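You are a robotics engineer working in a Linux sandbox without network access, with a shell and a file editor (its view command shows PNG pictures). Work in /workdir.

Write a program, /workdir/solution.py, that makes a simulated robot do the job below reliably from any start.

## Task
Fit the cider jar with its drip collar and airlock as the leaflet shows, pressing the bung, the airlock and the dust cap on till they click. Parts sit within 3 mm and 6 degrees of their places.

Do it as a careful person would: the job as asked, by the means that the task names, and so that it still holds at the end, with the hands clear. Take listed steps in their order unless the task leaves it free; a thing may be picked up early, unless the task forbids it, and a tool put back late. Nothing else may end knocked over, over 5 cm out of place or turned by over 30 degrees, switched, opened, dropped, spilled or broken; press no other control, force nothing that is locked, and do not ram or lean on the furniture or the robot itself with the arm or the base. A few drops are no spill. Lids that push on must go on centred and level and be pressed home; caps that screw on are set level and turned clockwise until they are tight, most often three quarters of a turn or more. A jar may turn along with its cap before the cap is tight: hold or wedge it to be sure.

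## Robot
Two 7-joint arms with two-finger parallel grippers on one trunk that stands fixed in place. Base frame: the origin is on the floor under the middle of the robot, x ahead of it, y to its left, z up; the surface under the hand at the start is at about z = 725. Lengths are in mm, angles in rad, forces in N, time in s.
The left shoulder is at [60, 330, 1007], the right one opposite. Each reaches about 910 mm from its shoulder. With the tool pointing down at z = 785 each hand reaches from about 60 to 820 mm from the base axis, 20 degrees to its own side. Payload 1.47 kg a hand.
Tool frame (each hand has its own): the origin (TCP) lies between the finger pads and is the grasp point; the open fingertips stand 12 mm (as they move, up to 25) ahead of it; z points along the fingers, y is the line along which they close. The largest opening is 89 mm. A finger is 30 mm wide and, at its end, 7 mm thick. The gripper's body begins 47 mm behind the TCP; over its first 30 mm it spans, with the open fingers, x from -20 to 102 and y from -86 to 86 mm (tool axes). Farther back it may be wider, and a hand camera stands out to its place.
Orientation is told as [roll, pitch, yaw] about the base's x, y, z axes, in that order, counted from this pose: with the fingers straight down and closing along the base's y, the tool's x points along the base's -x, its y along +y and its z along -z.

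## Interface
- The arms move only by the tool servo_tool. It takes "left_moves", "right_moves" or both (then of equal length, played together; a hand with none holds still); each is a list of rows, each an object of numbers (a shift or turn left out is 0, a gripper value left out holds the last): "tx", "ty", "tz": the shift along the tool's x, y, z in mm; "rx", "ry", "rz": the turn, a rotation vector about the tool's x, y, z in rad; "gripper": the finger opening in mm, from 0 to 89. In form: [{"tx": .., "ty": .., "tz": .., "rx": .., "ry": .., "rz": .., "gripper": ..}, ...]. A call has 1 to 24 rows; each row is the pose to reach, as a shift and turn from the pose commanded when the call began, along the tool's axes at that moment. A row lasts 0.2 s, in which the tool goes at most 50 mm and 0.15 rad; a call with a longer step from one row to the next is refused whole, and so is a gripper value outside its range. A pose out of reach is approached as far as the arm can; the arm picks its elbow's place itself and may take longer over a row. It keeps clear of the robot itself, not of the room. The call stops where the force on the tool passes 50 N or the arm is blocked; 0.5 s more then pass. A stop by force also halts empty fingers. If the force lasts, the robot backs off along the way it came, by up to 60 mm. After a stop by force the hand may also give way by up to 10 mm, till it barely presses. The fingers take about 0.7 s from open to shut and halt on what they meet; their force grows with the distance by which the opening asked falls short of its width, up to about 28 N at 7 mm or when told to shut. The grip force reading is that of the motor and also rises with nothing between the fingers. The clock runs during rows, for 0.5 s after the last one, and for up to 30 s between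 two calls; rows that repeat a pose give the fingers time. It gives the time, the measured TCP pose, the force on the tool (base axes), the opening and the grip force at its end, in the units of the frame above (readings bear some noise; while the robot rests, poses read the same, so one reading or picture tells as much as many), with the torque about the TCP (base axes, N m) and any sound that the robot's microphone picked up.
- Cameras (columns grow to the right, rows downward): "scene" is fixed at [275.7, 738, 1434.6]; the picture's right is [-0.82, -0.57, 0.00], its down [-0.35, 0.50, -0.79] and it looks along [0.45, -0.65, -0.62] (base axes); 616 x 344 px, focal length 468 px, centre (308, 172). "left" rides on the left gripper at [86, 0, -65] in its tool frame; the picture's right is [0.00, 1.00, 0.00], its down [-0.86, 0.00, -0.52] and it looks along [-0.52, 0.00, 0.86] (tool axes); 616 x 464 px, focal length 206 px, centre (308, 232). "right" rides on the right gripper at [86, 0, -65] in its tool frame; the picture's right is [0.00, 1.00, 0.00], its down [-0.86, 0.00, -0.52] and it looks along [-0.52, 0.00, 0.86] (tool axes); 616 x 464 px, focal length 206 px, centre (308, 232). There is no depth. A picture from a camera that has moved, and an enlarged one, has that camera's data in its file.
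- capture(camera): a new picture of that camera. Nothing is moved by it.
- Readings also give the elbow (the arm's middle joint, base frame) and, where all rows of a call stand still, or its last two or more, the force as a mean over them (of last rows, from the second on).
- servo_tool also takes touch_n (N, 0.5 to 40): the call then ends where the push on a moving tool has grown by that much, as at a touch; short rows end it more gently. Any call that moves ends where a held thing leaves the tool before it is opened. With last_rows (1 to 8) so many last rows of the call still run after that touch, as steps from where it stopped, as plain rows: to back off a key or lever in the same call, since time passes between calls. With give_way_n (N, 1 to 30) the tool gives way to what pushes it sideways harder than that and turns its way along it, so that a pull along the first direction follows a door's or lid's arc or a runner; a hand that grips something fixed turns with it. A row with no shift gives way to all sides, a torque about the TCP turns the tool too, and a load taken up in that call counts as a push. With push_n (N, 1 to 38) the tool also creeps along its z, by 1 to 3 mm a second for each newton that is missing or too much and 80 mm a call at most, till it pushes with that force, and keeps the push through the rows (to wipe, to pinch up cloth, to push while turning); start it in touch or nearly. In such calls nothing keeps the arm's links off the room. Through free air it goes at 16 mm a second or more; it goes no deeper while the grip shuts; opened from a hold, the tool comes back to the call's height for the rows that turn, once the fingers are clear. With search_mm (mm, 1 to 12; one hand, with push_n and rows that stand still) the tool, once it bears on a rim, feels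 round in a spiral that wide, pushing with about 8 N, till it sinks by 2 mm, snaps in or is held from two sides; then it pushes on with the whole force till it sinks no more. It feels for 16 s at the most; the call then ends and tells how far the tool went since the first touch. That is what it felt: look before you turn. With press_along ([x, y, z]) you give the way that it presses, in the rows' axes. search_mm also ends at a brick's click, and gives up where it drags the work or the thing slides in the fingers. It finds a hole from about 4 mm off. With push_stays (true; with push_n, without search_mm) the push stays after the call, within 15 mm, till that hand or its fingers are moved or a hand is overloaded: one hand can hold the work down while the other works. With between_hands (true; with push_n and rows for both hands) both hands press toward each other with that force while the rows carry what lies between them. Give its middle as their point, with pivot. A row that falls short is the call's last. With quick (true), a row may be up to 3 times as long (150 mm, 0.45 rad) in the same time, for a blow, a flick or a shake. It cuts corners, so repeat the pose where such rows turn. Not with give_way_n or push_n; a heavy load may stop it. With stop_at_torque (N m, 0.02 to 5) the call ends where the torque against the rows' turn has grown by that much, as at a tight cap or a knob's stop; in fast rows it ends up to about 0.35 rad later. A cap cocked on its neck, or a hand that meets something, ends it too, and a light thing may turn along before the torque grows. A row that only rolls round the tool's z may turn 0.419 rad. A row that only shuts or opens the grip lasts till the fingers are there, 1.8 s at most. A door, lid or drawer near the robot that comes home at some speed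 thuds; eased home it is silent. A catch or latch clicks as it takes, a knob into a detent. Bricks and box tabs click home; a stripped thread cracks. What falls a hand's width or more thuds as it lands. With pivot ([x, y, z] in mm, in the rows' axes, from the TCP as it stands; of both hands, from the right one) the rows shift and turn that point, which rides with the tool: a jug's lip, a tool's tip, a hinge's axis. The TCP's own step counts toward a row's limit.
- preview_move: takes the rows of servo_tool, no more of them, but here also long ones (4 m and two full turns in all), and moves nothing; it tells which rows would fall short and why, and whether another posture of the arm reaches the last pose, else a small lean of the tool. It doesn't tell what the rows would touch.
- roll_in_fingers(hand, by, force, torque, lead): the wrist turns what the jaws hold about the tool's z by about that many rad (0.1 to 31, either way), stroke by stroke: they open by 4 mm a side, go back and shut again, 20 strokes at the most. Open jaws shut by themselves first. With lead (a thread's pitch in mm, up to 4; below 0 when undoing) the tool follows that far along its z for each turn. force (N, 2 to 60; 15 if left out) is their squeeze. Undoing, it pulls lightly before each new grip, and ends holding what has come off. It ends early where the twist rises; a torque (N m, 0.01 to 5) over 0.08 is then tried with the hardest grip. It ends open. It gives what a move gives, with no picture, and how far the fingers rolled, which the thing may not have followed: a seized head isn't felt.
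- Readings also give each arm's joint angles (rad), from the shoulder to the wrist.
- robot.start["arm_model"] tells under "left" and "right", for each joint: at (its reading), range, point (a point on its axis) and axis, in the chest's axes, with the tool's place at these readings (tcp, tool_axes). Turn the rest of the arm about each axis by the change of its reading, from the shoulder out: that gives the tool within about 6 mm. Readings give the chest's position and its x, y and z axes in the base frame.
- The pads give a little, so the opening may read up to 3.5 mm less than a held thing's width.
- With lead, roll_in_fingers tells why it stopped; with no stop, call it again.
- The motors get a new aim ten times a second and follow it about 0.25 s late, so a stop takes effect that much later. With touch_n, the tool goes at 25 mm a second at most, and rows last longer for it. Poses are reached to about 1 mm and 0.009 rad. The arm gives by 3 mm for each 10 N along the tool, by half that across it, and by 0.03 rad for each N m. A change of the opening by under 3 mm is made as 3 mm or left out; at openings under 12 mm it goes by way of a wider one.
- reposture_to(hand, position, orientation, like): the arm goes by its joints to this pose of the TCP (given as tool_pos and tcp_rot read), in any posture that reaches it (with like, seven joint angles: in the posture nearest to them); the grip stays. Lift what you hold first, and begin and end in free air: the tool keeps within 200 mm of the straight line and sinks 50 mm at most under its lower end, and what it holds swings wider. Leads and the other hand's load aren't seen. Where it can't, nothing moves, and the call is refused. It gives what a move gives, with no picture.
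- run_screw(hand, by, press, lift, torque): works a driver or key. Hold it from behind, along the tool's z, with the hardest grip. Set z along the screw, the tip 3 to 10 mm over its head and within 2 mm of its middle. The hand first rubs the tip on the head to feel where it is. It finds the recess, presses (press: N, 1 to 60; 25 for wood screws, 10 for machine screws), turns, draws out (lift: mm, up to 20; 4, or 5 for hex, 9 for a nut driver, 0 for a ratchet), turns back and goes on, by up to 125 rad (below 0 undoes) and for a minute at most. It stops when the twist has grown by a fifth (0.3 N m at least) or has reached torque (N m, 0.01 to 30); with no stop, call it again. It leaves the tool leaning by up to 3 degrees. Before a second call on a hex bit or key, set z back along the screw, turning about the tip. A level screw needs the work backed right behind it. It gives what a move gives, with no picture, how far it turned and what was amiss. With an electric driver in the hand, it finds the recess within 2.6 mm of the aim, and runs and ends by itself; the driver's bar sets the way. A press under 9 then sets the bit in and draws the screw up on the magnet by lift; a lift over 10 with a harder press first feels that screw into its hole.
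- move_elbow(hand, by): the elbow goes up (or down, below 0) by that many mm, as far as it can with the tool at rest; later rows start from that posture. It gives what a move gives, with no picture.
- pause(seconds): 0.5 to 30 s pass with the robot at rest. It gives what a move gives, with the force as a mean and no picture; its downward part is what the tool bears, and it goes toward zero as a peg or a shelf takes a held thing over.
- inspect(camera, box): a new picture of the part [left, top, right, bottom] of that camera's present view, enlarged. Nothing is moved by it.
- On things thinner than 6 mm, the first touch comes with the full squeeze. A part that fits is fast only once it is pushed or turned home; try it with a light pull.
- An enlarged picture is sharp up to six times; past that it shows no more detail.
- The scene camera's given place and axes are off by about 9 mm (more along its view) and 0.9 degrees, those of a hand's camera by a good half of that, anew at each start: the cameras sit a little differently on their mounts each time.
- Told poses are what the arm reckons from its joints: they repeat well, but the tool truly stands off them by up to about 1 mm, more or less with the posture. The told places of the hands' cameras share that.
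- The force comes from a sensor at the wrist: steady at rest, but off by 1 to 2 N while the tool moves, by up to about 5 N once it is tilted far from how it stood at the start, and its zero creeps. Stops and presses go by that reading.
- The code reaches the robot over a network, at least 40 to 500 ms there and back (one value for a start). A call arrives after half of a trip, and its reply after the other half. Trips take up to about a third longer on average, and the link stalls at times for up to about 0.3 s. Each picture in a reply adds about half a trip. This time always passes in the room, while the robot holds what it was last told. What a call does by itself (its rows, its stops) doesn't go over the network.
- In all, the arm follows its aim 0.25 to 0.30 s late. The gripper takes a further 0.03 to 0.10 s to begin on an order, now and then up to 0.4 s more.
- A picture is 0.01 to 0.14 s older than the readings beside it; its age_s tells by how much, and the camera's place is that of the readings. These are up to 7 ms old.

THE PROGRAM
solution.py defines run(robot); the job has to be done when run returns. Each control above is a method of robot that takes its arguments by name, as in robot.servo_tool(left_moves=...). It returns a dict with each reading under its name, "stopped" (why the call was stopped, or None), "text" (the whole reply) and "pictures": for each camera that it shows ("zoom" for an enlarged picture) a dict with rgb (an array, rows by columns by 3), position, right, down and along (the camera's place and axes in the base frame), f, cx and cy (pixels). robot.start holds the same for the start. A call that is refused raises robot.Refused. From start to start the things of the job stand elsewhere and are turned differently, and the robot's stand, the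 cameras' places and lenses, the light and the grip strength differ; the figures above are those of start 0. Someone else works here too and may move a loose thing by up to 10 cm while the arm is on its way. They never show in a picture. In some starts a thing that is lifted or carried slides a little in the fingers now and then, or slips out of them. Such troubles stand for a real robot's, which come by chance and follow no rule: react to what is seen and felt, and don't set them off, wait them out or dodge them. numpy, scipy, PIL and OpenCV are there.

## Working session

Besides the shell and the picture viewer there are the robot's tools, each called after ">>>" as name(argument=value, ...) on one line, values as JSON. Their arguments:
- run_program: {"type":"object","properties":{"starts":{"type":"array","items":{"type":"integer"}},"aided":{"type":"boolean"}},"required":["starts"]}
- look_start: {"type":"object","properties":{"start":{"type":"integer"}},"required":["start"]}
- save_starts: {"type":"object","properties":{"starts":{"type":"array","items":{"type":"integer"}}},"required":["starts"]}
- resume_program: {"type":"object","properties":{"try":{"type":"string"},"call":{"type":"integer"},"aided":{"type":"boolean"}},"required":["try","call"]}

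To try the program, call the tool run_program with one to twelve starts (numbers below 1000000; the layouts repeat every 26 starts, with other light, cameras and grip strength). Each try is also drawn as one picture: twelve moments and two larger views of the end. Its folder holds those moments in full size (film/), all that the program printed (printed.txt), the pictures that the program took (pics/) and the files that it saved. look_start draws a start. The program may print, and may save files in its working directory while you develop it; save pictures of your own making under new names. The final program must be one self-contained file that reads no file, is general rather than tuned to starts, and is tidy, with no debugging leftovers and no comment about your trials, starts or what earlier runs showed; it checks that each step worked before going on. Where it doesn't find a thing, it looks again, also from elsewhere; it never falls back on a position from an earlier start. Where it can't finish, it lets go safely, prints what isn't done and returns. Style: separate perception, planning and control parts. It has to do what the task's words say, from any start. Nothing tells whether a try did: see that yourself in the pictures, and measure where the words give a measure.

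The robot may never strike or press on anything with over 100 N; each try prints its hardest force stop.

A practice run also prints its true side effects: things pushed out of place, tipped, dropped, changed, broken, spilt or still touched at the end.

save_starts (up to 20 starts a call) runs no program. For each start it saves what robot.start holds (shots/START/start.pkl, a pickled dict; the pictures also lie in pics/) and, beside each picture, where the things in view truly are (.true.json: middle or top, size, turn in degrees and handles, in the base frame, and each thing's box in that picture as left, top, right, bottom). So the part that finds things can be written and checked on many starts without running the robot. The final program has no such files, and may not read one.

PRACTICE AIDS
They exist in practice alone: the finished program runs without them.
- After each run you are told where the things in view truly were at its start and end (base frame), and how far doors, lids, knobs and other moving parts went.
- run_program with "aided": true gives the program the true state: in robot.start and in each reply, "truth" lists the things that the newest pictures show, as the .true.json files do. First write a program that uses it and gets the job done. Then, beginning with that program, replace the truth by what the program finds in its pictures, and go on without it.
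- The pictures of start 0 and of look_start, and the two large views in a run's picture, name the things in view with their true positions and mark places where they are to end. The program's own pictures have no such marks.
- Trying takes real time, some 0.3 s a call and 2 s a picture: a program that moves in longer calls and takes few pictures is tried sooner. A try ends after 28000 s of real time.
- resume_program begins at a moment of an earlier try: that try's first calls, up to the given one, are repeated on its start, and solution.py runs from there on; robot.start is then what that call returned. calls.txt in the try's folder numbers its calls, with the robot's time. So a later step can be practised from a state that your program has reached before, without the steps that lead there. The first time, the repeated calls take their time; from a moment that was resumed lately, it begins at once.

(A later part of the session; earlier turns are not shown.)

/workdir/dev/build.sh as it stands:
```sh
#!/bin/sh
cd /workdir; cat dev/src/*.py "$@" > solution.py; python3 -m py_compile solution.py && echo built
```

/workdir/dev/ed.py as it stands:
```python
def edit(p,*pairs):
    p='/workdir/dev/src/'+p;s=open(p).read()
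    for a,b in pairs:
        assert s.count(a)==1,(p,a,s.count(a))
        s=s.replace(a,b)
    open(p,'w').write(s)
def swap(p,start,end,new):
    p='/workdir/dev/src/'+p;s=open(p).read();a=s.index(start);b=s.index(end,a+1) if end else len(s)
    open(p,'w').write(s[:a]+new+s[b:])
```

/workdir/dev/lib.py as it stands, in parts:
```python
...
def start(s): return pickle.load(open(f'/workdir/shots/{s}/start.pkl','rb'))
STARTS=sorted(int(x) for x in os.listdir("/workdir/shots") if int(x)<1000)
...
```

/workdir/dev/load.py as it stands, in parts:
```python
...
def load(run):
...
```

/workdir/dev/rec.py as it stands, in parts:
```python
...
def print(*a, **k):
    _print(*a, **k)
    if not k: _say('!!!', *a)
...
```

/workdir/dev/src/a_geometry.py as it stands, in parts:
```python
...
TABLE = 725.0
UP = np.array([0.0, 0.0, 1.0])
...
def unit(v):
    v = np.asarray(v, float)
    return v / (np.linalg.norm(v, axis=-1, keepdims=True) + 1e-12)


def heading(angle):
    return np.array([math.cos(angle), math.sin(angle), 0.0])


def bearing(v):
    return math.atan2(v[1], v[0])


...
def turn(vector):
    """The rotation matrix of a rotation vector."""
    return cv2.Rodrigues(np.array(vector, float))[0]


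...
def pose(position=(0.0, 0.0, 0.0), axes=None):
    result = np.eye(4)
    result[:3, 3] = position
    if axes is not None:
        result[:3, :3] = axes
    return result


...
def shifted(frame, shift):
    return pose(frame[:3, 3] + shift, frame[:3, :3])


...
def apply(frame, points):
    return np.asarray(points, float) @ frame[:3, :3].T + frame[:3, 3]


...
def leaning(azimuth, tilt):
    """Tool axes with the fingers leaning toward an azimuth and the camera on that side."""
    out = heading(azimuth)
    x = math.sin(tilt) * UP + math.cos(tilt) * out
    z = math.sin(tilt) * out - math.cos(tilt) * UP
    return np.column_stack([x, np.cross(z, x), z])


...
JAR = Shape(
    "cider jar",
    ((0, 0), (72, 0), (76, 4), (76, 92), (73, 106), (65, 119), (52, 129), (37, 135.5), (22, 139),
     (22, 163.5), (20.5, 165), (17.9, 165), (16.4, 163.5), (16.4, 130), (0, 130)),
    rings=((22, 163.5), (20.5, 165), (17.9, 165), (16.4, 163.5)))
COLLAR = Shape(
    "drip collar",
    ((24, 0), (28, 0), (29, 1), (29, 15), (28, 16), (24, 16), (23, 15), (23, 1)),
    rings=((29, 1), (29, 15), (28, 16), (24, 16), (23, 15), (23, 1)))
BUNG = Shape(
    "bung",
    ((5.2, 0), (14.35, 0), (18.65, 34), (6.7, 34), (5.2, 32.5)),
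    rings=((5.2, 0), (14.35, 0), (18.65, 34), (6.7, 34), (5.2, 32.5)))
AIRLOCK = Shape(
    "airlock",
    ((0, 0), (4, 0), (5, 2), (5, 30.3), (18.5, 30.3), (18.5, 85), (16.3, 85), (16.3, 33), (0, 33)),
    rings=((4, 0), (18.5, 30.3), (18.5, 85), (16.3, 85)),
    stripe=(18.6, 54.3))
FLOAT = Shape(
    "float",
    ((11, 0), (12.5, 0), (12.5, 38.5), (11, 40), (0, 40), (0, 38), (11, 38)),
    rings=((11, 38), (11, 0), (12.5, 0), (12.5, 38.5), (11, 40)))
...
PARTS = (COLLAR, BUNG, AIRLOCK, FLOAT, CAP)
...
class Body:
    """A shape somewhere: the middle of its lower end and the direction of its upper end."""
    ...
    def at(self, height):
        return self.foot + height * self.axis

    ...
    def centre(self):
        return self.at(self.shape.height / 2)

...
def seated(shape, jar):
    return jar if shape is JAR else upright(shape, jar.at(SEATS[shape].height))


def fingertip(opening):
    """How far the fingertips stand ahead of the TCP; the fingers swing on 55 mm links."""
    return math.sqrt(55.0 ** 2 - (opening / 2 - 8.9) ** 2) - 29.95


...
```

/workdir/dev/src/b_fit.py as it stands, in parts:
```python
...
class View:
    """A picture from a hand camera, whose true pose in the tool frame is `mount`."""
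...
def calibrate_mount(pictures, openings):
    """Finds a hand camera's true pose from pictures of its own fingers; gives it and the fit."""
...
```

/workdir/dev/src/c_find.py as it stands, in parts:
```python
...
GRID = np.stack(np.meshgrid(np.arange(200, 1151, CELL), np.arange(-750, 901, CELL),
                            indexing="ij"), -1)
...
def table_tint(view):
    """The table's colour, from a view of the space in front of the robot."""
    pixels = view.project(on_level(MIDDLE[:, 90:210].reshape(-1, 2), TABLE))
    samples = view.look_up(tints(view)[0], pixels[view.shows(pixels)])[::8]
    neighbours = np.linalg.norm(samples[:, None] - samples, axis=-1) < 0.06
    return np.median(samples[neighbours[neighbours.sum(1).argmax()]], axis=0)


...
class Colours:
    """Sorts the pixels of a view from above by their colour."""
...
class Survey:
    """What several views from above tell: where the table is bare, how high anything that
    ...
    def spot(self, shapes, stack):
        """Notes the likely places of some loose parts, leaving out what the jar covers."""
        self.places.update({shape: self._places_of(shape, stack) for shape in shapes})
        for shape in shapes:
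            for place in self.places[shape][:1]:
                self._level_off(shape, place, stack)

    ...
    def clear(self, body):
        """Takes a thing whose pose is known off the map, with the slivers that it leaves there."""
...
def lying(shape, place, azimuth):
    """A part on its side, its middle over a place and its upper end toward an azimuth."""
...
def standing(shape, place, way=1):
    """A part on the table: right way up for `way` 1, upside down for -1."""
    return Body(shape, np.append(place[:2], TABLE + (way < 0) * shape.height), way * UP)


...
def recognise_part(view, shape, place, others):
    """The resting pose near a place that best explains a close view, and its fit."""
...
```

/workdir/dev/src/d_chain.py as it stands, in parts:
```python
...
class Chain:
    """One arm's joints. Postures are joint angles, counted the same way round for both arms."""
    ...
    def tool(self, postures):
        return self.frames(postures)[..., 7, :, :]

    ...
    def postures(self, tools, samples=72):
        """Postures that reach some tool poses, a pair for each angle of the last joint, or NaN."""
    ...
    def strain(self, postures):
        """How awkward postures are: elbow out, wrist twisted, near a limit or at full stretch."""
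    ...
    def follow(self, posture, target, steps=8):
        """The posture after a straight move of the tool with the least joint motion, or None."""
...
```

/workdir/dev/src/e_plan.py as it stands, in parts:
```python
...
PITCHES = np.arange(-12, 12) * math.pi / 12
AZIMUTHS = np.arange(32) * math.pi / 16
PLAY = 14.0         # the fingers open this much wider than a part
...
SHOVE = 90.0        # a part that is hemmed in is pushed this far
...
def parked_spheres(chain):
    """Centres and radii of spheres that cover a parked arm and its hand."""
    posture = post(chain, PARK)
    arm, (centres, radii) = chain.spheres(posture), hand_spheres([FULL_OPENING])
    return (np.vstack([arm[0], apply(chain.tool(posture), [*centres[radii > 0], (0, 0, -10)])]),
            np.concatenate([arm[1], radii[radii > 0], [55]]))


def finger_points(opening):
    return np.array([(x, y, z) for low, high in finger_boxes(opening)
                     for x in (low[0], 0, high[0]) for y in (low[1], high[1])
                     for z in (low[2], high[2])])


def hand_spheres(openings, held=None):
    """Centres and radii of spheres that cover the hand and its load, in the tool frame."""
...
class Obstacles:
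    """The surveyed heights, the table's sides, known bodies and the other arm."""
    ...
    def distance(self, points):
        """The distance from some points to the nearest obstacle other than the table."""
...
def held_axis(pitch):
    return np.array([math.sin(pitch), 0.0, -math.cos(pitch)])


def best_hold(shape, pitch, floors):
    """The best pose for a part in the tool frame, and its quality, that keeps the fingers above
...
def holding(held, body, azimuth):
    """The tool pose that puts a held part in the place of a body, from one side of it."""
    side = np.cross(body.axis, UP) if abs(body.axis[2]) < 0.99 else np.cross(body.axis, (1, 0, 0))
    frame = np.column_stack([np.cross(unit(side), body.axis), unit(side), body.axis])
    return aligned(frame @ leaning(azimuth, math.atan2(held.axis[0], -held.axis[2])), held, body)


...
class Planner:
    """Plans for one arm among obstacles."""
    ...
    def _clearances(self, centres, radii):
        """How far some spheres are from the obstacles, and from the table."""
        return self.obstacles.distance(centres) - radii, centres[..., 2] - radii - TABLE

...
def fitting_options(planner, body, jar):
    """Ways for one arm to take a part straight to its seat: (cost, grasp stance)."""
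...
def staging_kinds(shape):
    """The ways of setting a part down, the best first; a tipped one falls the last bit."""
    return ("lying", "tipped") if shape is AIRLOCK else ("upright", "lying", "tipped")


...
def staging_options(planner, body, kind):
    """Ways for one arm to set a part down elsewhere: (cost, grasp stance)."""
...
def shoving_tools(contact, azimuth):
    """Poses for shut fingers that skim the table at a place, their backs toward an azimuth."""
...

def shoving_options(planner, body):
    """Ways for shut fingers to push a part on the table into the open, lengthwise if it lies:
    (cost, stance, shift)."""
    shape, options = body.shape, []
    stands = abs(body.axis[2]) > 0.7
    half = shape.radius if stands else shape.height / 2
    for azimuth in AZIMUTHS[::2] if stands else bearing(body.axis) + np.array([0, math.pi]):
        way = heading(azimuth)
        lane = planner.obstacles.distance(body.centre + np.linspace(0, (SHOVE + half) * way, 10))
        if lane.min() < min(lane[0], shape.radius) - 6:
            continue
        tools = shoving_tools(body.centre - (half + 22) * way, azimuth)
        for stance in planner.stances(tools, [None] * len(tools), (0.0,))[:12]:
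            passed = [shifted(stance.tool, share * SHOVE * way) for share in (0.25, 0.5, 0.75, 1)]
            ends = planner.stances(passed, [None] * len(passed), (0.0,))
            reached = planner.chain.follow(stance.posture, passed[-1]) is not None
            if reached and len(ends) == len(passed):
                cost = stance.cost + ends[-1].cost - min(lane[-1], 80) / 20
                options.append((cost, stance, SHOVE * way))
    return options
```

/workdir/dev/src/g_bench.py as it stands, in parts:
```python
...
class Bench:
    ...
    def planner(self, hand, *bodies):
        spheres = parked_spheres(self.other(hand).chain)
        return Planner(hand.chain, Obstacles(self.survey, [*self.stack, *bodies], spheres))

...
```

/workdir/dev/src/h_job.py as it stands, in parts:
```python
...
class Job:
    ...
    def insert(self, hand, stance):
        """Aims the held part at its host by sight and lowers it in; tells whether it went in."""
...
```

```bash
cd /workdir; cat > dev/t92.py <<'E'
exec(open('/workdir/dev/lib.py').read())
d='runs/068_start1092'
def pic(n):
    f=f'{d}/pics/{n}.png';p={k:np.array(v) if isinstance(v,list) else v for k,v in json.load(open(f[:-3]+'json')).items()};p['rgb']=cv2.imread(f)[:,:,::-1].copy();return p
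names=sorted(f.split('/')[-1][:-4] for f in glob.glob(d+'/pics/*.png'))[3:]
M={'left':calibrate_mount([pic(n) for n in names[:2]],[25,70.4])[0],'right':calibrate_mount([pic(n) for n in names[2:4]],[25,70.4])[0]}
S=[];tint={}
for n in '208_left 211_left 213_left 217_left 221_right 224_right 227_right 230_right'.split():
    s=n.split('_')[1];v=View(pic(n),M[s],70);tint.setdefault(s,table_tint(v));S.append(Colours(v,tint[s]))
sv=Survey(S);jar=standing(JAR,np.array([676,97,0.]));stack=[seated(s,jar) for s in (JAR,COLLAR,BUNG)]
sv.spot(PARTS[2:],stack)
v=View(pic('239_zoom'),M['right'],70)
body,fit=recognise_part(v,AIRLOCK,sv.places[AIRLOCK][0],stack);print(body.centre,body.axis,fit.support)
sv.clear(body)
st=start(STARTS[0])
pickle.dump((sv.heights,sv.low,sv.high,body.foot,body.axis),open('/tmp/s92.pkl','wb'))
im=cv2.applyColorMap(np.clip((sv.heights-TABLE)*1.0,0,255).astype(np.uint8),cv2.COLORMAP_JET)
G=GRID[...,:2]
for p in (body.foot,body.top):
    i=np.unravel_index(np.linalg.norm(G-p[:2],axis=-1).argmin(),G.shape[:2]);im[i]=255
print(G.shape,G[0,0],G[-1,-1],G[1,0])
cv2.imwrite('dev/a.png',cv2.resize(im[::-1,::-1],None,fx=3,fy=3,interpolation=cv2.INTER_NEAREST))
E
python3 dev/t92.py
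```

```text
[884.71  -4.46 743.5 ] [-0.59  0.81  0.  ] 0.7638799968057699
(191, 331, 2) [ 200. -750.] [1150.  900.] [ 205. -750.]
```

View /workdir/dev/a.png

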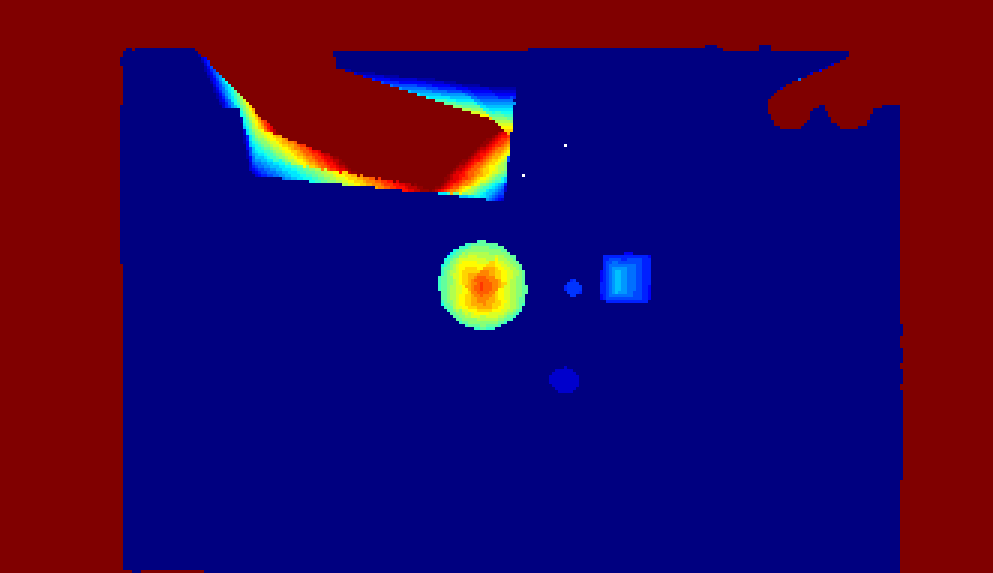

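```bash
cd /workdir; cat >> dev/t92.py <<'E'
sv.sortings=None
pickle.dump((sv.__dict__,),open('/tmp/s92.pkl','wb'))
E
python3 dev/t92.py; cat > dev/t92b.py <<'E'
exec(open('/workdir/dev/lib.py').read())
sv=Survey.__new__(Survey)
import io
class U(pickle.Unpickler):
    def find_class(s,m,n): return globals()[n] if m=='__main__' else super().find_class(m,n)
sv.__dict__.update(U(open('/tmp/s92.pkl','rb')).load()[0])
st=start(STARTS[0]);C={s:Chain(st['arm_model'][s],st['chest position']) for s in('left','right')}
jar=standing(JAR,np.array([676,97,0.]));stack=[seated(s,jar) for s in (JAR,COLLAR,BUNG)]
a=unit(np.array([-.59,.81,0]));body=Body(AIRLOCK,np.array([884.7,-4.5,743.5])-42.5*a,a)
P={s:Planner(C[s],Obstacles(sv,stack,parked_spheres(C['left' if s=='right' else 'right']))) for s in C}
E
cat > /tmp/e.py <<'E'
exec(open('/workdir/dev/t92b.py').read())
for s,p in P.items():
    print(s)
    for pitch in PITCHES:
        for az in AZIMUTHS:
            up=holding(Body(AIRLOCK,np.zeros(3),held_axis(pitch)),body,az)[2,:3]
            if up[2]>0.1 or up[0]<-0.65: continue
            held,q=best_hold(AIRLOCK,pitch,[(up,body.centre[2]-body.lowest-2)])
            if q<=5: continue
            t=holding(held,body,az)
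            c,r=hand_spheres((37,51));c=apply(t,c);room,h=p._clearances(c,r)
            po=p.chain.postures(t);ok=np.isfinite(p.chain.strain(po)).sum();q4=np.nanmax(po[:,3]) if np.isfinite(po).any() else 0
            if room.min()>-15 or ok: print('pitch %.2f az %.2f q %.0f'%(pitch,az,q),'z',t[:3,2],'room %.0f (%d) h %.0f reach %d q4 %.2f'%(room.min(),room.argmin(),h.min(),ok,q4))
E
python3 /tmp/e.py | head -90
```

```text
[884.71  -4.46 743.5 ] [-0.59  0.81  0.  ] 0.7638799968057699
(191, 331, 2) [ 200. -750.] [1150.  900.] [ 205. -750.]
left
pitch -3.14 az 2.95 q 130 z [-0.59  0.81  0.  ] room 25 (13) h -28 reach 0 q4 nan
pitch -3.14 az 3.14 q 154 z [-0.59  0.81  0.  ] room 25 (85) h -38 reach 0 q4 nan
pitch -3.14 az 3.34 q 130 z [-0.59  0.81  0.  ] room 20 (93) h -28 reach 0 q4 nan
pitch -2.09 az 0.00 q 173 z [-0.29  0.4  -0.87] room 20 (119) h 2 reach 0 q4 nan
pitch -2.09 az 0.20 q 107 z [-0.43  0.3  -0.85] room 16 (8) h 2 reach 0 q4 nan
pitch -2.09 az 0.39 q 26 z [-0.56  0.21 -0.8 ] room 7 (8) h 2 reach 0 q4 nan
pitch -2.09 az 5.89 q 26 z [-0.03  0.6  -0.8 ] room 20 (119) h 2 reach 0 q4 nan
pitch -2.09 az 6.09 q 107 z [-0.16  0.5  -0.85] room 20 (47) h 2 reach 0 q4 nan
pitch -1.83 az 0.00 q 165 z [-0.15  0.21 -0.97] room 11 (8) h 3 reach 0 q4 nan
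pitch -1.83 az 0.20 q 161 z [-0.3   0.1  -0.95] room 6 (8) h 2 reach 0 q4 nan
pitch -1.83 az 0.39 q 56 z [-0.45 -0.01 -0.89] room -9 (8) h 2 reach 0 q4 nan
pitch -1.83 az 5.89 q 56 z [ 0.15  0.43 -0.89] room 15 (119) h 2 reach 0 q4 nan
pitch -1.83 az 6.09 q 161 z [-0.    0.32 -0.95] room 20 (119) h 2 reach 0 q4 nan
pitch -1.57 az 0.00 q 160 z [ 0. -0. -1.] room -3 (8) h 7 reach 0 q4 nan
pitch -1.57 az 0.20 q 160 z [-0.16 -0.11 -0.98] room -14 (8) h 3 reach 0 q4 nan
pitch -1.57 az 5.89 q 143 z [ 0.31  0.23 -0.92] room 20 (143) h 2 reach 0 q4 nan
pitch -1.57 az 6.09 q 160 z [ 0.16  0.11 -0.98] room 9 (8) h 3 reach 0 q4 nan
pitch -1.31 az 0.00 q 165 z [ 0.15 -0.21 -0.97] room -14 (8) h 3 reach 0 q4 nan
pitch -1.31 az 5.89 q 57 z [ 0.45  0.01 -0.89] room 3 (8) h 2 reach 0 q4 nan
pitch -1.31 az 6.09 q 161 z [ 0.3  -0.1  -0.95] room -4 (8) h 2 reach 0 q4 nan
pitch -1.05 az 5.89 q 27 z [ 0.56 -0.21 -0.8 ] room -9 (8) h 2 reach 0 q4 nan
pitch 1.31 az 2.75 q 57 z [ 0.45  0.01 -0.89] room -9 (6) h 2 reach 0 q4 nan
pitch 1.57 az 2.75 q 143 z [ 0.31  0.23 -0.92] room 10 (6) h 2 reach 0 q4 nan
pitch 1.57 az 2.95 q 160 z [ 0.16  0.11 -0.98] room -8 (6) h 3 reach 0 q4 nan
pitch 1.83 az 2.75 q 56 z [ 0.15  0.43 -0.89] room 15 (93) h 2 reach 0 q4 nan
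pitch 1.83 az 2.95 q 161 z [-0.    0.32 -0.95] room 0 (6) h 2 reach 0 q4 nan
pitch 2.09 az 2.75 q 26 z [-0.03  0.6  -0.8 ] room 20 (93) h 2 reach 0 q4 nan
pitch 2.09 az 2.95 q 107 z [-0.16  0.5  -0.85] room 16 (6) h 2 reach 0 q4 nan
pitch 2.09 az 3.14 q 173 z [-0.29  0.4  -0.87] room -0 (6) h 2 reach 0 q4 nan
pitch 2.36 az 2.75 q 17 z [-0.2   0.73 -0.65] room 25 (93) h 2 reach 0 q4 nan
pitch 2.36 az 2.95 q 79 z [-0.3   0.65 -0.69] room 20 (93) h 3 reach 0 q4 nan
pitch 2.36 az 3.14 q 144 z [-0.42  0.57 -0.71] room 20 (93) h 3 reach 0 q4 nan
pitch 2.36 az 3.34 q 79 z [-0.53  0.49 -0.69] room 6 (6) h 3 reach 0 q4 nan
pitch 2.36 az 3.53 q 17 z [-0.64  0.41 -0.65] room -14 (6) h 2 reach 0 q4 nan
pitch 2.62 az 2.75 q 19 z [-0.36  0.81 -0.46] room 25 (93) h 2 reach 0 q4 nan
pitch 2.62 az 2.95 q 96 z [-0.43  0.76 -0.49] room 20 (93) h 2 reach 0 q4 nan
pitch 2.62 az 3.14 q 152 z [-0.51  0.7  -0.5 ] room 20 (93) h 2 reach 0 q4 nan
pitch 2.62 az 3.34 q 96 z [-0.59  0.64 -0.49] room 15 (93) h 2 reach 0 q4 nan
pitch 2.62 az 3.53 q 19 z [-0.66  0.59 -0.46] room 12 (6) h 2 reach 0 q4 nan
pitch 2.88 az 2.75 q 31 z [-0.49  0.84 -0.24] room 25 (85) h 2 reach 0 q4 nan
pitch 2.88 az 2.95 q 133 z [-0.53  0.81 -0.25] room 25 (89) h 0 reach 0 q4 nan
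pitch 2.88 az 3.14 q 156 z [-0.57  0.78 -0.26] room 25 (21) h -6 reach 0 q4 nan
pitch 2.88 az 3.34 q 133 z [-0.61  0.75 -0.25] room 20 (93) h 0 reach 0 q4 nan
pitch 2.88 az 3.53 q 31 z [-0.65  0.72 -0.24] room 15 (93) h 2 reach 0 q4 nan
right
pitch -3.14 az 2.95 q 130 z [-0.59  0.81  0.  ] room 25 (13) h -28 reach 0 q4 nan
pitch -3.14 az 3.14 q 154 z [-0.59  0.81  0.  ] room 25 (85) h -38 reach 0 q4 nan
pitch -3.14 az 3.34 q 130 z [-0.59  0.81  0.  ] room 20 (93) h -28 reach 0 q4 nan
pitch -2.09 az 0.00 q 173 z [-0.29  0.4  -0.87] room 20 (119) h 2 reach 0 q4 nan
pitch -2.09 az 0.20 q 107 z [-0.43  0.3  -0.85] room 16 (8) h 2 reach 0 q4 nan
pitch -2.09 az 0.39 q 26 z [-0.56  0.21 -0.8 ] room 7 (8) h 2 reach 0 q4 nan
pitch -2.09 az 5.89 q 26 z [-0.03  0.6  -0.8 ] room 20 (119) h 2 reach 0 q4 nan
pitch -2.09 az 6.09 q 107 z [-0.16  0.5  -0.85] room 20 (47) h 2 reach 0 q4 nan
pitch -1.83 az 0.00 q 165 z [-0.15  0.21 -0.97] room 11 (8) h 3 reach 0 q4 nan
pitch -1.83 az 0.20 q 161 z [-0.3   0.1  -0.95] room 6 (8) h 2 reach 0 q4 nan
pitch -1.83 az 0.39 q 56 z [-0.45 -0.01 -0.89] room -9 (8) h 2 reach 0 q4 nan
pitch -1.83 az 5.89 q 56 z [ 0.15  0.43 -0.89] room 15 (119) h 2 reach 0 q4 nan
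pitch -1.83 az 6.09 q 161 z [-0.    0.32 -0.95] room 20 (119) h 2 reach 0 q4 nan
pitch -1.57 az 0.00 q 160 z [ 0. -0. -1.] room -3 (8) h 7 reach 0 q4 nan
pitch -1.57 az 0.20 q 160 z [-0.16 -0.11 -0.98] room -14 (8) h 3 reach 0 q4 nan
pitch -1.57 az 5.89 q 143 z [ 0.31  0.23 -0.92] room 20 (143) h 2 reach 0 q4 nan
pitch -1.57 az 6.09 q 160 z [ 0.16  0.11 -0.98] room 9 (8) h 3 reach 0 q4 nan
pitch -1.31 az 0.00 q 165 z [ 0.15 -0.21 -0.97] room -14 (8) h 3 reach 0 q4 nan
pitch -1.31 az 5.89 q 57 z [ 0.45  0.01 -0.89] room 3 (8) h 2 reach 0 q4 nan
pitch -1.31 az 6.09 q 161 z [ 0.3  -0.1  -0.95] room -4 (8) h 2 reach 0 q4 nan
pitch -1.05 az 5.89 q 27 z [ 0.56 -0.21 -0.8 ] room -9 (8) h 2 reach 0 q4 nan
pitch 1.31 az 2.75 q 57 z [ 0.45  0.01 -0.89] room -9 (6) h 2 reach 0 q4 nan
pitch 1.57 az 2.75 q 143 z [ 0.31  0.23 -0.92] room 10 (6) h 2 reach 0 q4 nan
pitch 1.57 az 2.95 q 160 z [ 0.16  0.11 -0.98] room -8 (6) h 3 reach 0 q4 nan
pitch 1.83 az 2.75 q 56 z [ 0.15  0.43 -0.89] room 15 (93) h 2 reach 0 q4 nan
pitch 1.83 az 2.95 q 161 z [-0.    0.32 -0.95] room 0 (6) h 2 reach 0 q4 nan
pitch 2.09 az 2.75 q 26 z [-0.03  0.6  -0.8 ] room 20 (93) h 2 reach 0 q4 nan
pitch 2.09 az 2.95 q 107 z [-0.16  0.5  -0.85] room 16 (6) h 2 reach 0 q4 nan
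pitch 2.09 az 3.14 q 173 z [-0.29  0.4  -0.87] room -0 (6) h 2 reach 0 q4 nan
pitch 2.36 az 2.75 q 17 z [-0.2   0.73 -0.65] room 25 (93) h 2 reach 0 q4 nan
pitch 2.36 az 2.95 q 79 z [-0.3   0.65 -0.69] room 20 (93) h 3 reach 0 q4 nan
pitch 2.36 az 3.14 q 144 z [-0.42  0.57 -0.71] room 20 (93) h 3 reach 0 q4 nan
pitch 2.36 az 3.34 q 79 z [-0.53  0.49 -0.69] room 6 (6) h 3 reach 0 q4 nan
pitch 2.36 az 3.53 q 17 z [-0.64  0.41 -0.65] room -14 (6) h 2 reach 0 q4 nan
pitch 2.62 az 2.75 q 19 z [-0.36  0.81 -0.46] room 25 (93) h 2 reach 0 q4 nan
pitch 2.62 az 2.95 q 96 z [-0.43  0.76 -0.49] room 20 (93) h 2 reach 0 q4 nan
pitch 2.62 az 3.14 q 152 z [-0.51  0.7  -0.5 ] room 20 (93) h 2 reach 0 q4 nan
pitch 2.62 az 3.34 q 96 z [-0.59  0.64 -0.49] room 15 (93) h 2 reach 0 q4 nan
pitch 2.62 az 3.53 q 19 z [-0.66  0.59 -0.46] room 12 (6) h 2 reach 0 q4 nan
pitch 2.88 az 2.75 q 31 z [-0.49  0.84 -0.24] room 25 (85) h 2 reach 0 q4 nan
pitch 2.88 az 2.95 q 133 z [-0.53  0.81 -0.25] room 25 (89) h 0 reach 0 q4 nan
pitch 2.88 az 3.14 q 156 z [-0.57  0.78 -0.26] room 25 (21) h -6 reach 0 q4 nan
pitch 2.88 az 3.34 q 133 z [-0.61  0.75 -0.25] room 20 (93) h 0 reach 0 q4 nan
pitch 2.88 az 3.53 q 31 z [-0.65  0.72 -0.24] room 15 (93) h 2 reach 0 q4 nan/tmp/e.py:12: RuntimeWarning: All-NaN slice encountered
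  po=p.chain.postures(t);ok=np.isfinite(p.chain.strain(po)).sum();q4=np.nanmax(po[:,3]) if np.isfinite(po).any() else 0
```

```bash
cd /workdir; grep -n -A12 "^def fingertip\|^def finger_boxes\|^def leaning" dev/src/a_geometry.py | cut -d- -f2- | cut -c1-110 | head -50; grep -A5 "^BUNG = \|^FLOAT = " dev/src/a_geometry.py; cp -r dev/src dev/src_bak10; python3 - <<'E'
import sys; sys.path.insert(0,'/workdir/dev')
from ed import *
swap('e_plan.py','def shoving_options(planner, body):',None,'''def pinching_tools(body):
    """A width, and poses for fingers that pinch a lying part there: by its ends, or by the
    airlock's stem. These holds let the hand lean far out across the part."""
    point, width, lines, tilts = body.centre, body.shape.height, [body.axis], PITCHES[7:18]
    if body.shape is AIRLOCK:
        point, width, tilts = body.at(7), 10.0, PITCHES[11:14]
        across = unit(np.cross(body.axis, UP))
        lines = [turn(roll * body.axis) @ across for roll in np.linspace(-0.8, 0.8, 11)]
    tools = []
    for line, side, tilt in itertools.product(lines, (1, -1), tilts):
        z = turn(tilt * line) @ unit(line[2] * line - UP)
        axes = np.column_stack([np.cross(side * line, z), side * line, z])
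        deep = [pose(point - (fingertip(width) - depth) * z, axes) for depth in (10, 7, 4)]
        corners = np.vstack([finger_points(width + play) for play in (0, PLAY)])
        tools += [tool for tool in deep if apply(tool, corners)[:, 2].min() > TABLE + 2][:1]
    return width, tools


def along_table(planner, stances, lane, way, opening):
    """Those of some stances from which the hand can go one way over the table with a part, given
    the room along that part's lane: (cost, stance, shift)."""
    options = []
    for stance in stances[:12]:
        passed = [shifted(stance.tool, share * SHOVE * way) for share in (0.25, 0.5, 0.75, 1)]
        ends = planner.stances(passed, [None] * len(passed), (opening,))
        reached = planner.chain.follow(stance.posture, passed[-1]) is not None
        if reached and len(ends) == len(passed):
            cost = stance.cost + ends[-1].cost - min(lane[-1], 80) / 20
            options.append((cost, stance, SHOVE * way))
    return options


def shoving_options(planner, body):
    """Ways for shut fingers to push a part on the table into the open, lengthwise if it lies:
    (cost, stance, shift)."""
    shape, options = body.shape, []
    stands = abs(body.axis[2]) > 0.7
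    half = shape.radius if stands else shape.height / 2
    for azimuth in AZIMUTHS[::2] if stands else bearing(body.axis) + np.array([0, math.pi]):
        way = heading(azimuth)
        lane = planner.obstacles.distance(body.centre + np.linspace(0, (SHOVE + half) * way, 10))
        if lane.min() >= min(lane[0], shape.radius) - 6:
            tools = shoving_tools(body.centre - (half + 22) * way, azimuth)
            stances = planner.stances(tools, [None] * len(tools), (0.0,))
            options += along_table(planner, stances, lane, way, 0.0)
    return options


def towing_options(planner, body):
    """Ways to pinch a lying part and draw it toward the shoulder: (cost, stance, shift, width)."""
    width, tools = pinching_tools(body)
    stances, options = planner.stances(tools, [None] * len(tools), (width, width + PLAY)), []
    for swerve in np.linspace(-1.2, 1.2, 7):
        way = heading(bearing(planner.chain.shoulder - body.centre) + swerve)
        steps = np.linspace(0, SHOVE * way, 10)[:, None]
        lane = planner.obstacles.distance(steps + [body.foot, body.centre, body.top]).min(1)
        if lane.min() >= min(lane[0], body.shape.radius) - 6:
            options += [(cost + swerve ** 2, stance, shift, width) for cost, stance, shift
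                        in along_table(planner, stances[:4], lane, way, width + PLAY)]
    return options


''')
E
cat > /tmp/e.py <<'E'
exec(open('/workdir/dev/t92b.py').read())
import time
for s,p in P.items():
    t=time.time();o=sorted(towing_options(p,body),key=lambda o:o[0]);print(s,len(o),time.time()-t)
    for c,st,sh,w in o[:8]: print('%.2f'%c,st.tool[:3,2],st.tool[:3,0],st.tool[:3,3],st.posture,sh)
E
python3 /tmp/e.py
```

```text
108:def leaning(azimuth, tilt):
    """Tool axes with the fingers leaning toward an azimuth and the camera on that side."""
    out = heading(azimuth)
    x = math.sin(tilt) * UP + math.cos(tilt) * out
    z = math.sin(tilt) * out - math.cos(tilt) * UP
    return np.column_stack([x, np.cross(z, x), z])


@dataclass(frozen=True, eq=False)
class Shape:
    """A solid of revolution, the way up it stands on the finished jar."""
    name: str
    profile: tuple          # (radius, height) corners, counter-clockwise
-
277:def fingertip(opening):
    """How far the fingertips stand ahead of the TCP; the fingers swing on 55 mm links."""
    return math.sqrt(55.0 ** 2 - (opening / 2 - 8.9) ** 2) - 29.95


282:def finger_boxes(opening):
    """(lowest corner, highest corner) of the fingers and their links, in the tool frame."""
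    tip, y = fingertip(opening), opening / 2
    one_side = [((-15.5, y, tip - 40), (15.5, y + 7, tip)),
                ((-9, y + 5, tip - 45), (9, y + 14, tip - 13)),
                ((-16, y + 3, tip - 62), (16, y + 26, tip - 38))]
    return one_side + [((x0, -y1, z0), (x1, -y0, z1)) for (x0, y0, z0), (x1, y1, z1) in one_side]


PALM = ((-22, -55, -100), (22, 55, -47))
CAMERA = pose((86, 0, -65), np.array([[0, 1, 0], [-0.8564, 0, -0.5163], [-0.5163, 0, 0.8564]]).T)


BUNG = Shape(
    "bung",
    ((5.2, 0), (14.35, 0), (18.65, 34), (6.7, 34), (5.2, 32.5)),
    rings=((5.2, 0), (14.35, 0), (18.65, 34), (6.7, 34), (5.2, 32.5)))
AIRLOCK = Shape(
    "airlock",
--
FLOAT = Shape(
    "float",
    ((11, 0), (12.5, 0), (12.5, 38.5), (11, 40), (0, 40), (0, 38), (11, 38)),
    rings=((11, 38), (11, 0), (12.5, 0), (12.5, 38.5), (11, 40)))
CAP = Shape(
    "dust cap",
left 0 0.07753825187683105
right 0 0.06953573226928711
```

```bash
cd /workdir; cat > /tmp/e.py <<'E'
exec(open('/workdir/dev/t92b.py').read())
import warnings;warnings.simplefilter('ignore')
p=P['right']
w,tools=pinching_tools(body);print(len(tools))
for t in tools:
    if t[0,2]<0.3: continue
    c,r=hand_spheres((w,w+PLAY));c=apply(t,c);room,h=p._clearances(c,r)
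    po=p.chain.postures(t);ok=np.isfinite(p.chain.strain(po)).sum();q4=np.nanmax(po[:,3]) if np.isfinite(po).any() else 0
    print('z',t[:3,2],'x',t[:3,0],t[:3,3],'room %.0f (%d) h %.0f (%d) reach %d q4 %.2f'%(room.min(),room.argmin(),h.min(),h.argmin(),ok,q4))
# reach against lean
for tilt in np.arange(0,1.5,0.15):
    best=0
    for r in range(700,1200,5):
        az=bearing(body.centre-p.chain.shoulder)
        t=pose(p.chain.shoulder*(1,1,0)+r*heading(az)+745*UP,leaning(az,tilt))
        if np.isfinite(p.chain.strain(p.chain.postures(t))).any(): best=r
    b2=0
    for r in range(700,1200,5):
        t=pose(p.chain.shoulder*(1,1,0)+r*heading(az)+745*UP,leaning(az,tilt)@turn(np.array([0,0,1.57])))
        if np.isfinite(p.chain.strain(p.chain.postures(t))).any(): b2=r
    print('%.2f'%tilt,best,b2)
print(np.linalg.norm((body.at(7)-p.chain.shoulder)[:2]),np.linalg.norm((body.centre-p.chain.shoulder)[:2]))
E
python3 /tmp/e.py
```

```text
50
z [ 0.58  0.42 -0.7 ] x [-0.59  0.81  0.  ] [893.48 -42.03 758.07] room 44 (6) h 2 (119) reach 0 q4 nan
z [ 0.58  0.42 -0.7 ] x [ 0.59 -0.81  0.  ] [893.48 -42.03 758.07] room 60 (0) h 2 (85) reach 0 q4 nan
z [ 0.48  0.35 -0.8 ] x [-0.59  0.81  0.  ] [895.51 -40.55 760.27] room 33 (6) h 4 (119) reach 0 q4 nan
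z [ 0.48  0.35 -0.8 ] x [ 0.59 -0.81 -0.  ] [895.51 -40.55 760.27] room 59 (0) h 4 (85) reach 0 q4 nan
z [ 0.51  0.05 -0.86] x [-0.47  0.85 -0.23] [894.88 -34.31 761.42] room 3 (6) h 3 (127) reach 0 q4 nan
z [ 0.37  0.27 -0.89] x [-0.59  0.81 -0.  ] [898.92 -38.06 759.39] room 20 (6) h 3 (119) reach 0 q4 nan
z [ 0.51  0.05 -0.86] x [ 0.47 -0.85  0.23] [894.88 -34.31 761.42] room 41 (8) h 3 (85) reach 0 q4 nan
z [ 0.37  0.27 -0.89] x [ 0.59 -0.81  0.  ] [898.92 -38.06 759.39] room 57 (0) h 3 (85) reach 0 q4 nan
z [ 0.4  -0.03 -0.92] x [-0.5   0.83 -0.25] [898.47 -32.65 759.92] room -10 (6) h 2 (127) reach 0 q4 nan
z [ 0.4  -0.03 -0.92] x [ 0.5  -0.83  0.25] [898.47 -32.65 759.92] room 31 (8) h 2 (85) reach 0 q4 nan
0.00 720 720
0.15 755 755
0.30 785 785
0.45 815 815
0.60 835 835
0.75 850 855
0.90 860 860
1.05 860 860
1.20 855 855
1.35 850 850
896.2721492317949 886.704736651384
```

```bash
cd /workdir; cat > /tmp/e.py <<'E'
exec(open('/workdir/dev/t92b.py').read())
import warnings,time;warnings.simplefilter('ignore')
rng=np.random.default_rng(int(sys.argv[1]))
def anyfetch(b):
    for kind in (None,*staging_kinds(b.shape)):
        for p in P.values():
            if (staging_options(p,b,kind) if kind else fitting_options(p,b,jar)): return kind or 'fit'
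t0=time.time()
while time.time()-t0<500:
    sh=[AIRLOCK,AIRLOCK,BUNG,FLOAT][rng.integers(4)]
    b=lying(sh,np.array([rng.uniform(450,930),rng.uniform(-400,560),0]),rng.uniform(0,6.28))
    room=P['left'].obstacles.distance(np.linspace(b.foot,b.top,5)).min()
    if room<sh.radius-5: continue
    r=min(np.linalg.norm((b.centre-c.shoulder)[:2]) for c in C.values())
    if r<760 and room>70: continue
    k=anyfetch(b) or ('shove' if any(shoving_options(p,b) for p in P.values()) else 'tow' if any(towing_options(p,b) for p in P.values()) else 'NONE')
    print(sh.name,k,'%.0f %.0f'%(r,room),b.centre[:2].round(),b.axis[:2],flush=True)
E
OMP_NUM_THREADS=1 OPENBLAS_NUM_THREADS=1 python3 /tmp/e.py 1 > /tmp/o1 & OMP_NUM_THREADS=1 OPENBLAS_NUM_THREADS=1 python3 /tmp/e.py 2 > /tmp/o2; wait; cat /tmp/o1 /tmp/o2 | awk '{print $1,$2,($3>860?"beyond":$3>760?"far":"near")}' | sort | uniq -c; cat /tmp/o1 /tmp/o2 | awk '($2=="NONE"||$2=="tow") && $3<870' | sort | head -60
```

```text
     41 airlock NONE beyond
      1 airlock NONE far
     13 airlock NONE near
      7 airlock fit beyond
    109 airlock fit far
    299 airlock fit near
     11 airlock lying beyond
     79 airlock lying far
     45 airlock lying near
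      2 airlock shove beyond
     21 airlock shove far
     15 airlock shove near
      3 airlock tow beyond
      1 airlock tow far
      2 airlock tow near
     14 bung NONE beyond
     13 bung NONE far
     17 bung NONE near
      1 bung lying beyond
     45 bung lying far
     62 bung lying near
      2 bung shove beyond
     14 bung shove far
     10 bung shove near
      1 bung tow near
      5 bung upright beyond
     36 bung upright far
    125 bung upright near
     23 float NONE beyond
     13 float NONE far
     25 float NONE near
     13 float fit far
    122 float fit near
      2 float lying beyond
     63 float lying far
     57 float lying near
      2 float shove beyond
     13 float shove far
     21 float shove near
      1 float tow near
      3 float upright beyond
     19 float upright far
      8 float upright near
airlock NONE 670 16 [656. -25.] [0.94 0.35]
airlock NONE 682 16 [661.  -8.] [-0.86  0.51]
airlock NONE 695 24 [677. -10.] [-0.99 -0.12]
airlock NONE 704 27 [749. 182.] [-0.88  0.47]
airlock NONE 718 27 [720. -48.] [-0.57  0.82]
airlock NONE 723 20 [713. -20.] [-0.89  0.45]
airlock NONE 732 17 [727. -28.] [-0.2   0.98]
airlock NONE 736 18 [728. -21.] [-0.07 -1.  ]
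airlock NONE 736 22 [732. -30.] [-0.65  0.76]
airlock NONE 742 26 [775. 132.] [-0.15  0.99]
airlock NONE 743 14 [732.  13.] [-0.99 -0.11]
airlock NONE 752 20 [785. 130.] [-0.23  0.97]
airlock NONE 754 32 [742.   8.] [-0.92 -0.4 ]
airlock NONE 852 100 [878. -92.] [-0.2  -0.98]
airlock NONE 861 17 [899. 523.] [0.88 0.47]
airlock NONE 865 15 [871.  29.] [0.99 0.14]
airlock NONE 865 55 [878. -48.] [-0.23 -0.97]
airlock NONE 867 27 [ 926. -363.] [0.77 0.63]
airlock NONE 868 20 [ 928. -325.] [-0.52  0.85]
airlock tow 693 16 [735. 173.] [ 0.69 -0.73]
airlock tow 759 24 [797. 147.] [-0.08 -1.  ]
airlock tow 859 17 [890. 551.] [ 0.01 -1.  ]
airlock tow 861 27 [ 920. -369.] [0.77 0.64]
airlock tow 861 53 [860. -13.] [ 0.91 -0.42]
airlock tow 867 100 [894. -91.] [-0.  1.]
bung NONE 554 16 [582. 145.] [ 0.45 -0.89]
bung NONE 651 15 [628.  14.] [ 0.95 -0.29]
bung NONE 654 15 [701. 201.] [ 0.44 -0.89]
bung NONE 668 26 [649. -15.] [0.92 0.37]
bung NONE 696 21 [679. -13.] [ 0.83 -0.54]
bung NONE 707 17 [719. -74.] [ 0.82 -0.56]
bung NONE 723 30 [727. -51.] [0.16 0.98]
bung NONE 724 20 [716. -23.] [-0.95 -0.29]
bung NONE 725 35 [726. -44.] [0.09 0.99]
bung NONE 731 15 [715.   5.] [-0.97  0.19]
bung NONE 739 22 [725.   9.] [0.94 0.31]
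bung NONE 747 16 [781. 133.] [0.96 0.26]
bung NONE 752 15 [778. 108.] [ 0.67 -0.73]
bung NONE 753 26 [785. 128.] [0.3  0.95]
bung NONE 754 17 [759.  49.] [0.39 0.91]
bung NONE 756 20 [804. 195.] [-0.37 -0.92]
bung NONE 756 24 [786. 118.] [ 0.55 -0.83]
bung NONE 780 21 [786.  45.] [-0.54 -0.83]
bung NONE 783 33 [787.  38.] [ 0.79 -0.6 ]
bung NONE 790 27 [794.  36.] [-0.2   0.97]
bung NONE 807 33 [805.  22.] [0.99 0.04]
bung NONE 822 20 [822.  22.] [ 0.25 -0.96]
bung NONE 841 15 [880. 518.] [-0.72 -0.68]
bung NONE 845 51 [875. 552.] [ 0.83 -0.54]
bung NONE 846 40 [843.  11.] [ 0.97 -0.19]
bung NONE 847 15 [886. 516.] [0.72 0.68]
bung NONE 850 100 [ 892. -155.] [0.51 0.85]
bung NONE 853 49 [882. 556.] [-0.69  0.72]
bung NONE 858 100 [ 909. -209.] [0.54 0.83]
bung NONE 859 100 [ 906. -183.] [0.52 0.85]
bung NONE 861 36 [861.  15.] [0.99 0.02]
bung NONE 867 17 [905. 523.] [-0.6  -0.79]
bung NONE 868 85 [879. -45.] [0.88 0.45]
bung tow 565 24 [565.  76.] [0.67 0.73]
float NONE 583 9 [619. 164.] [-0.91 -0.42]
```

```bash
cd /workdir; cp dev/src/e_plan.py dev/e_plan_tow.py; cp dev/src_bak10/*.py dev/src/; dev/build.sh; cmp solution.py dev/clean_v3.py && echo same
```

```text
built
same
```

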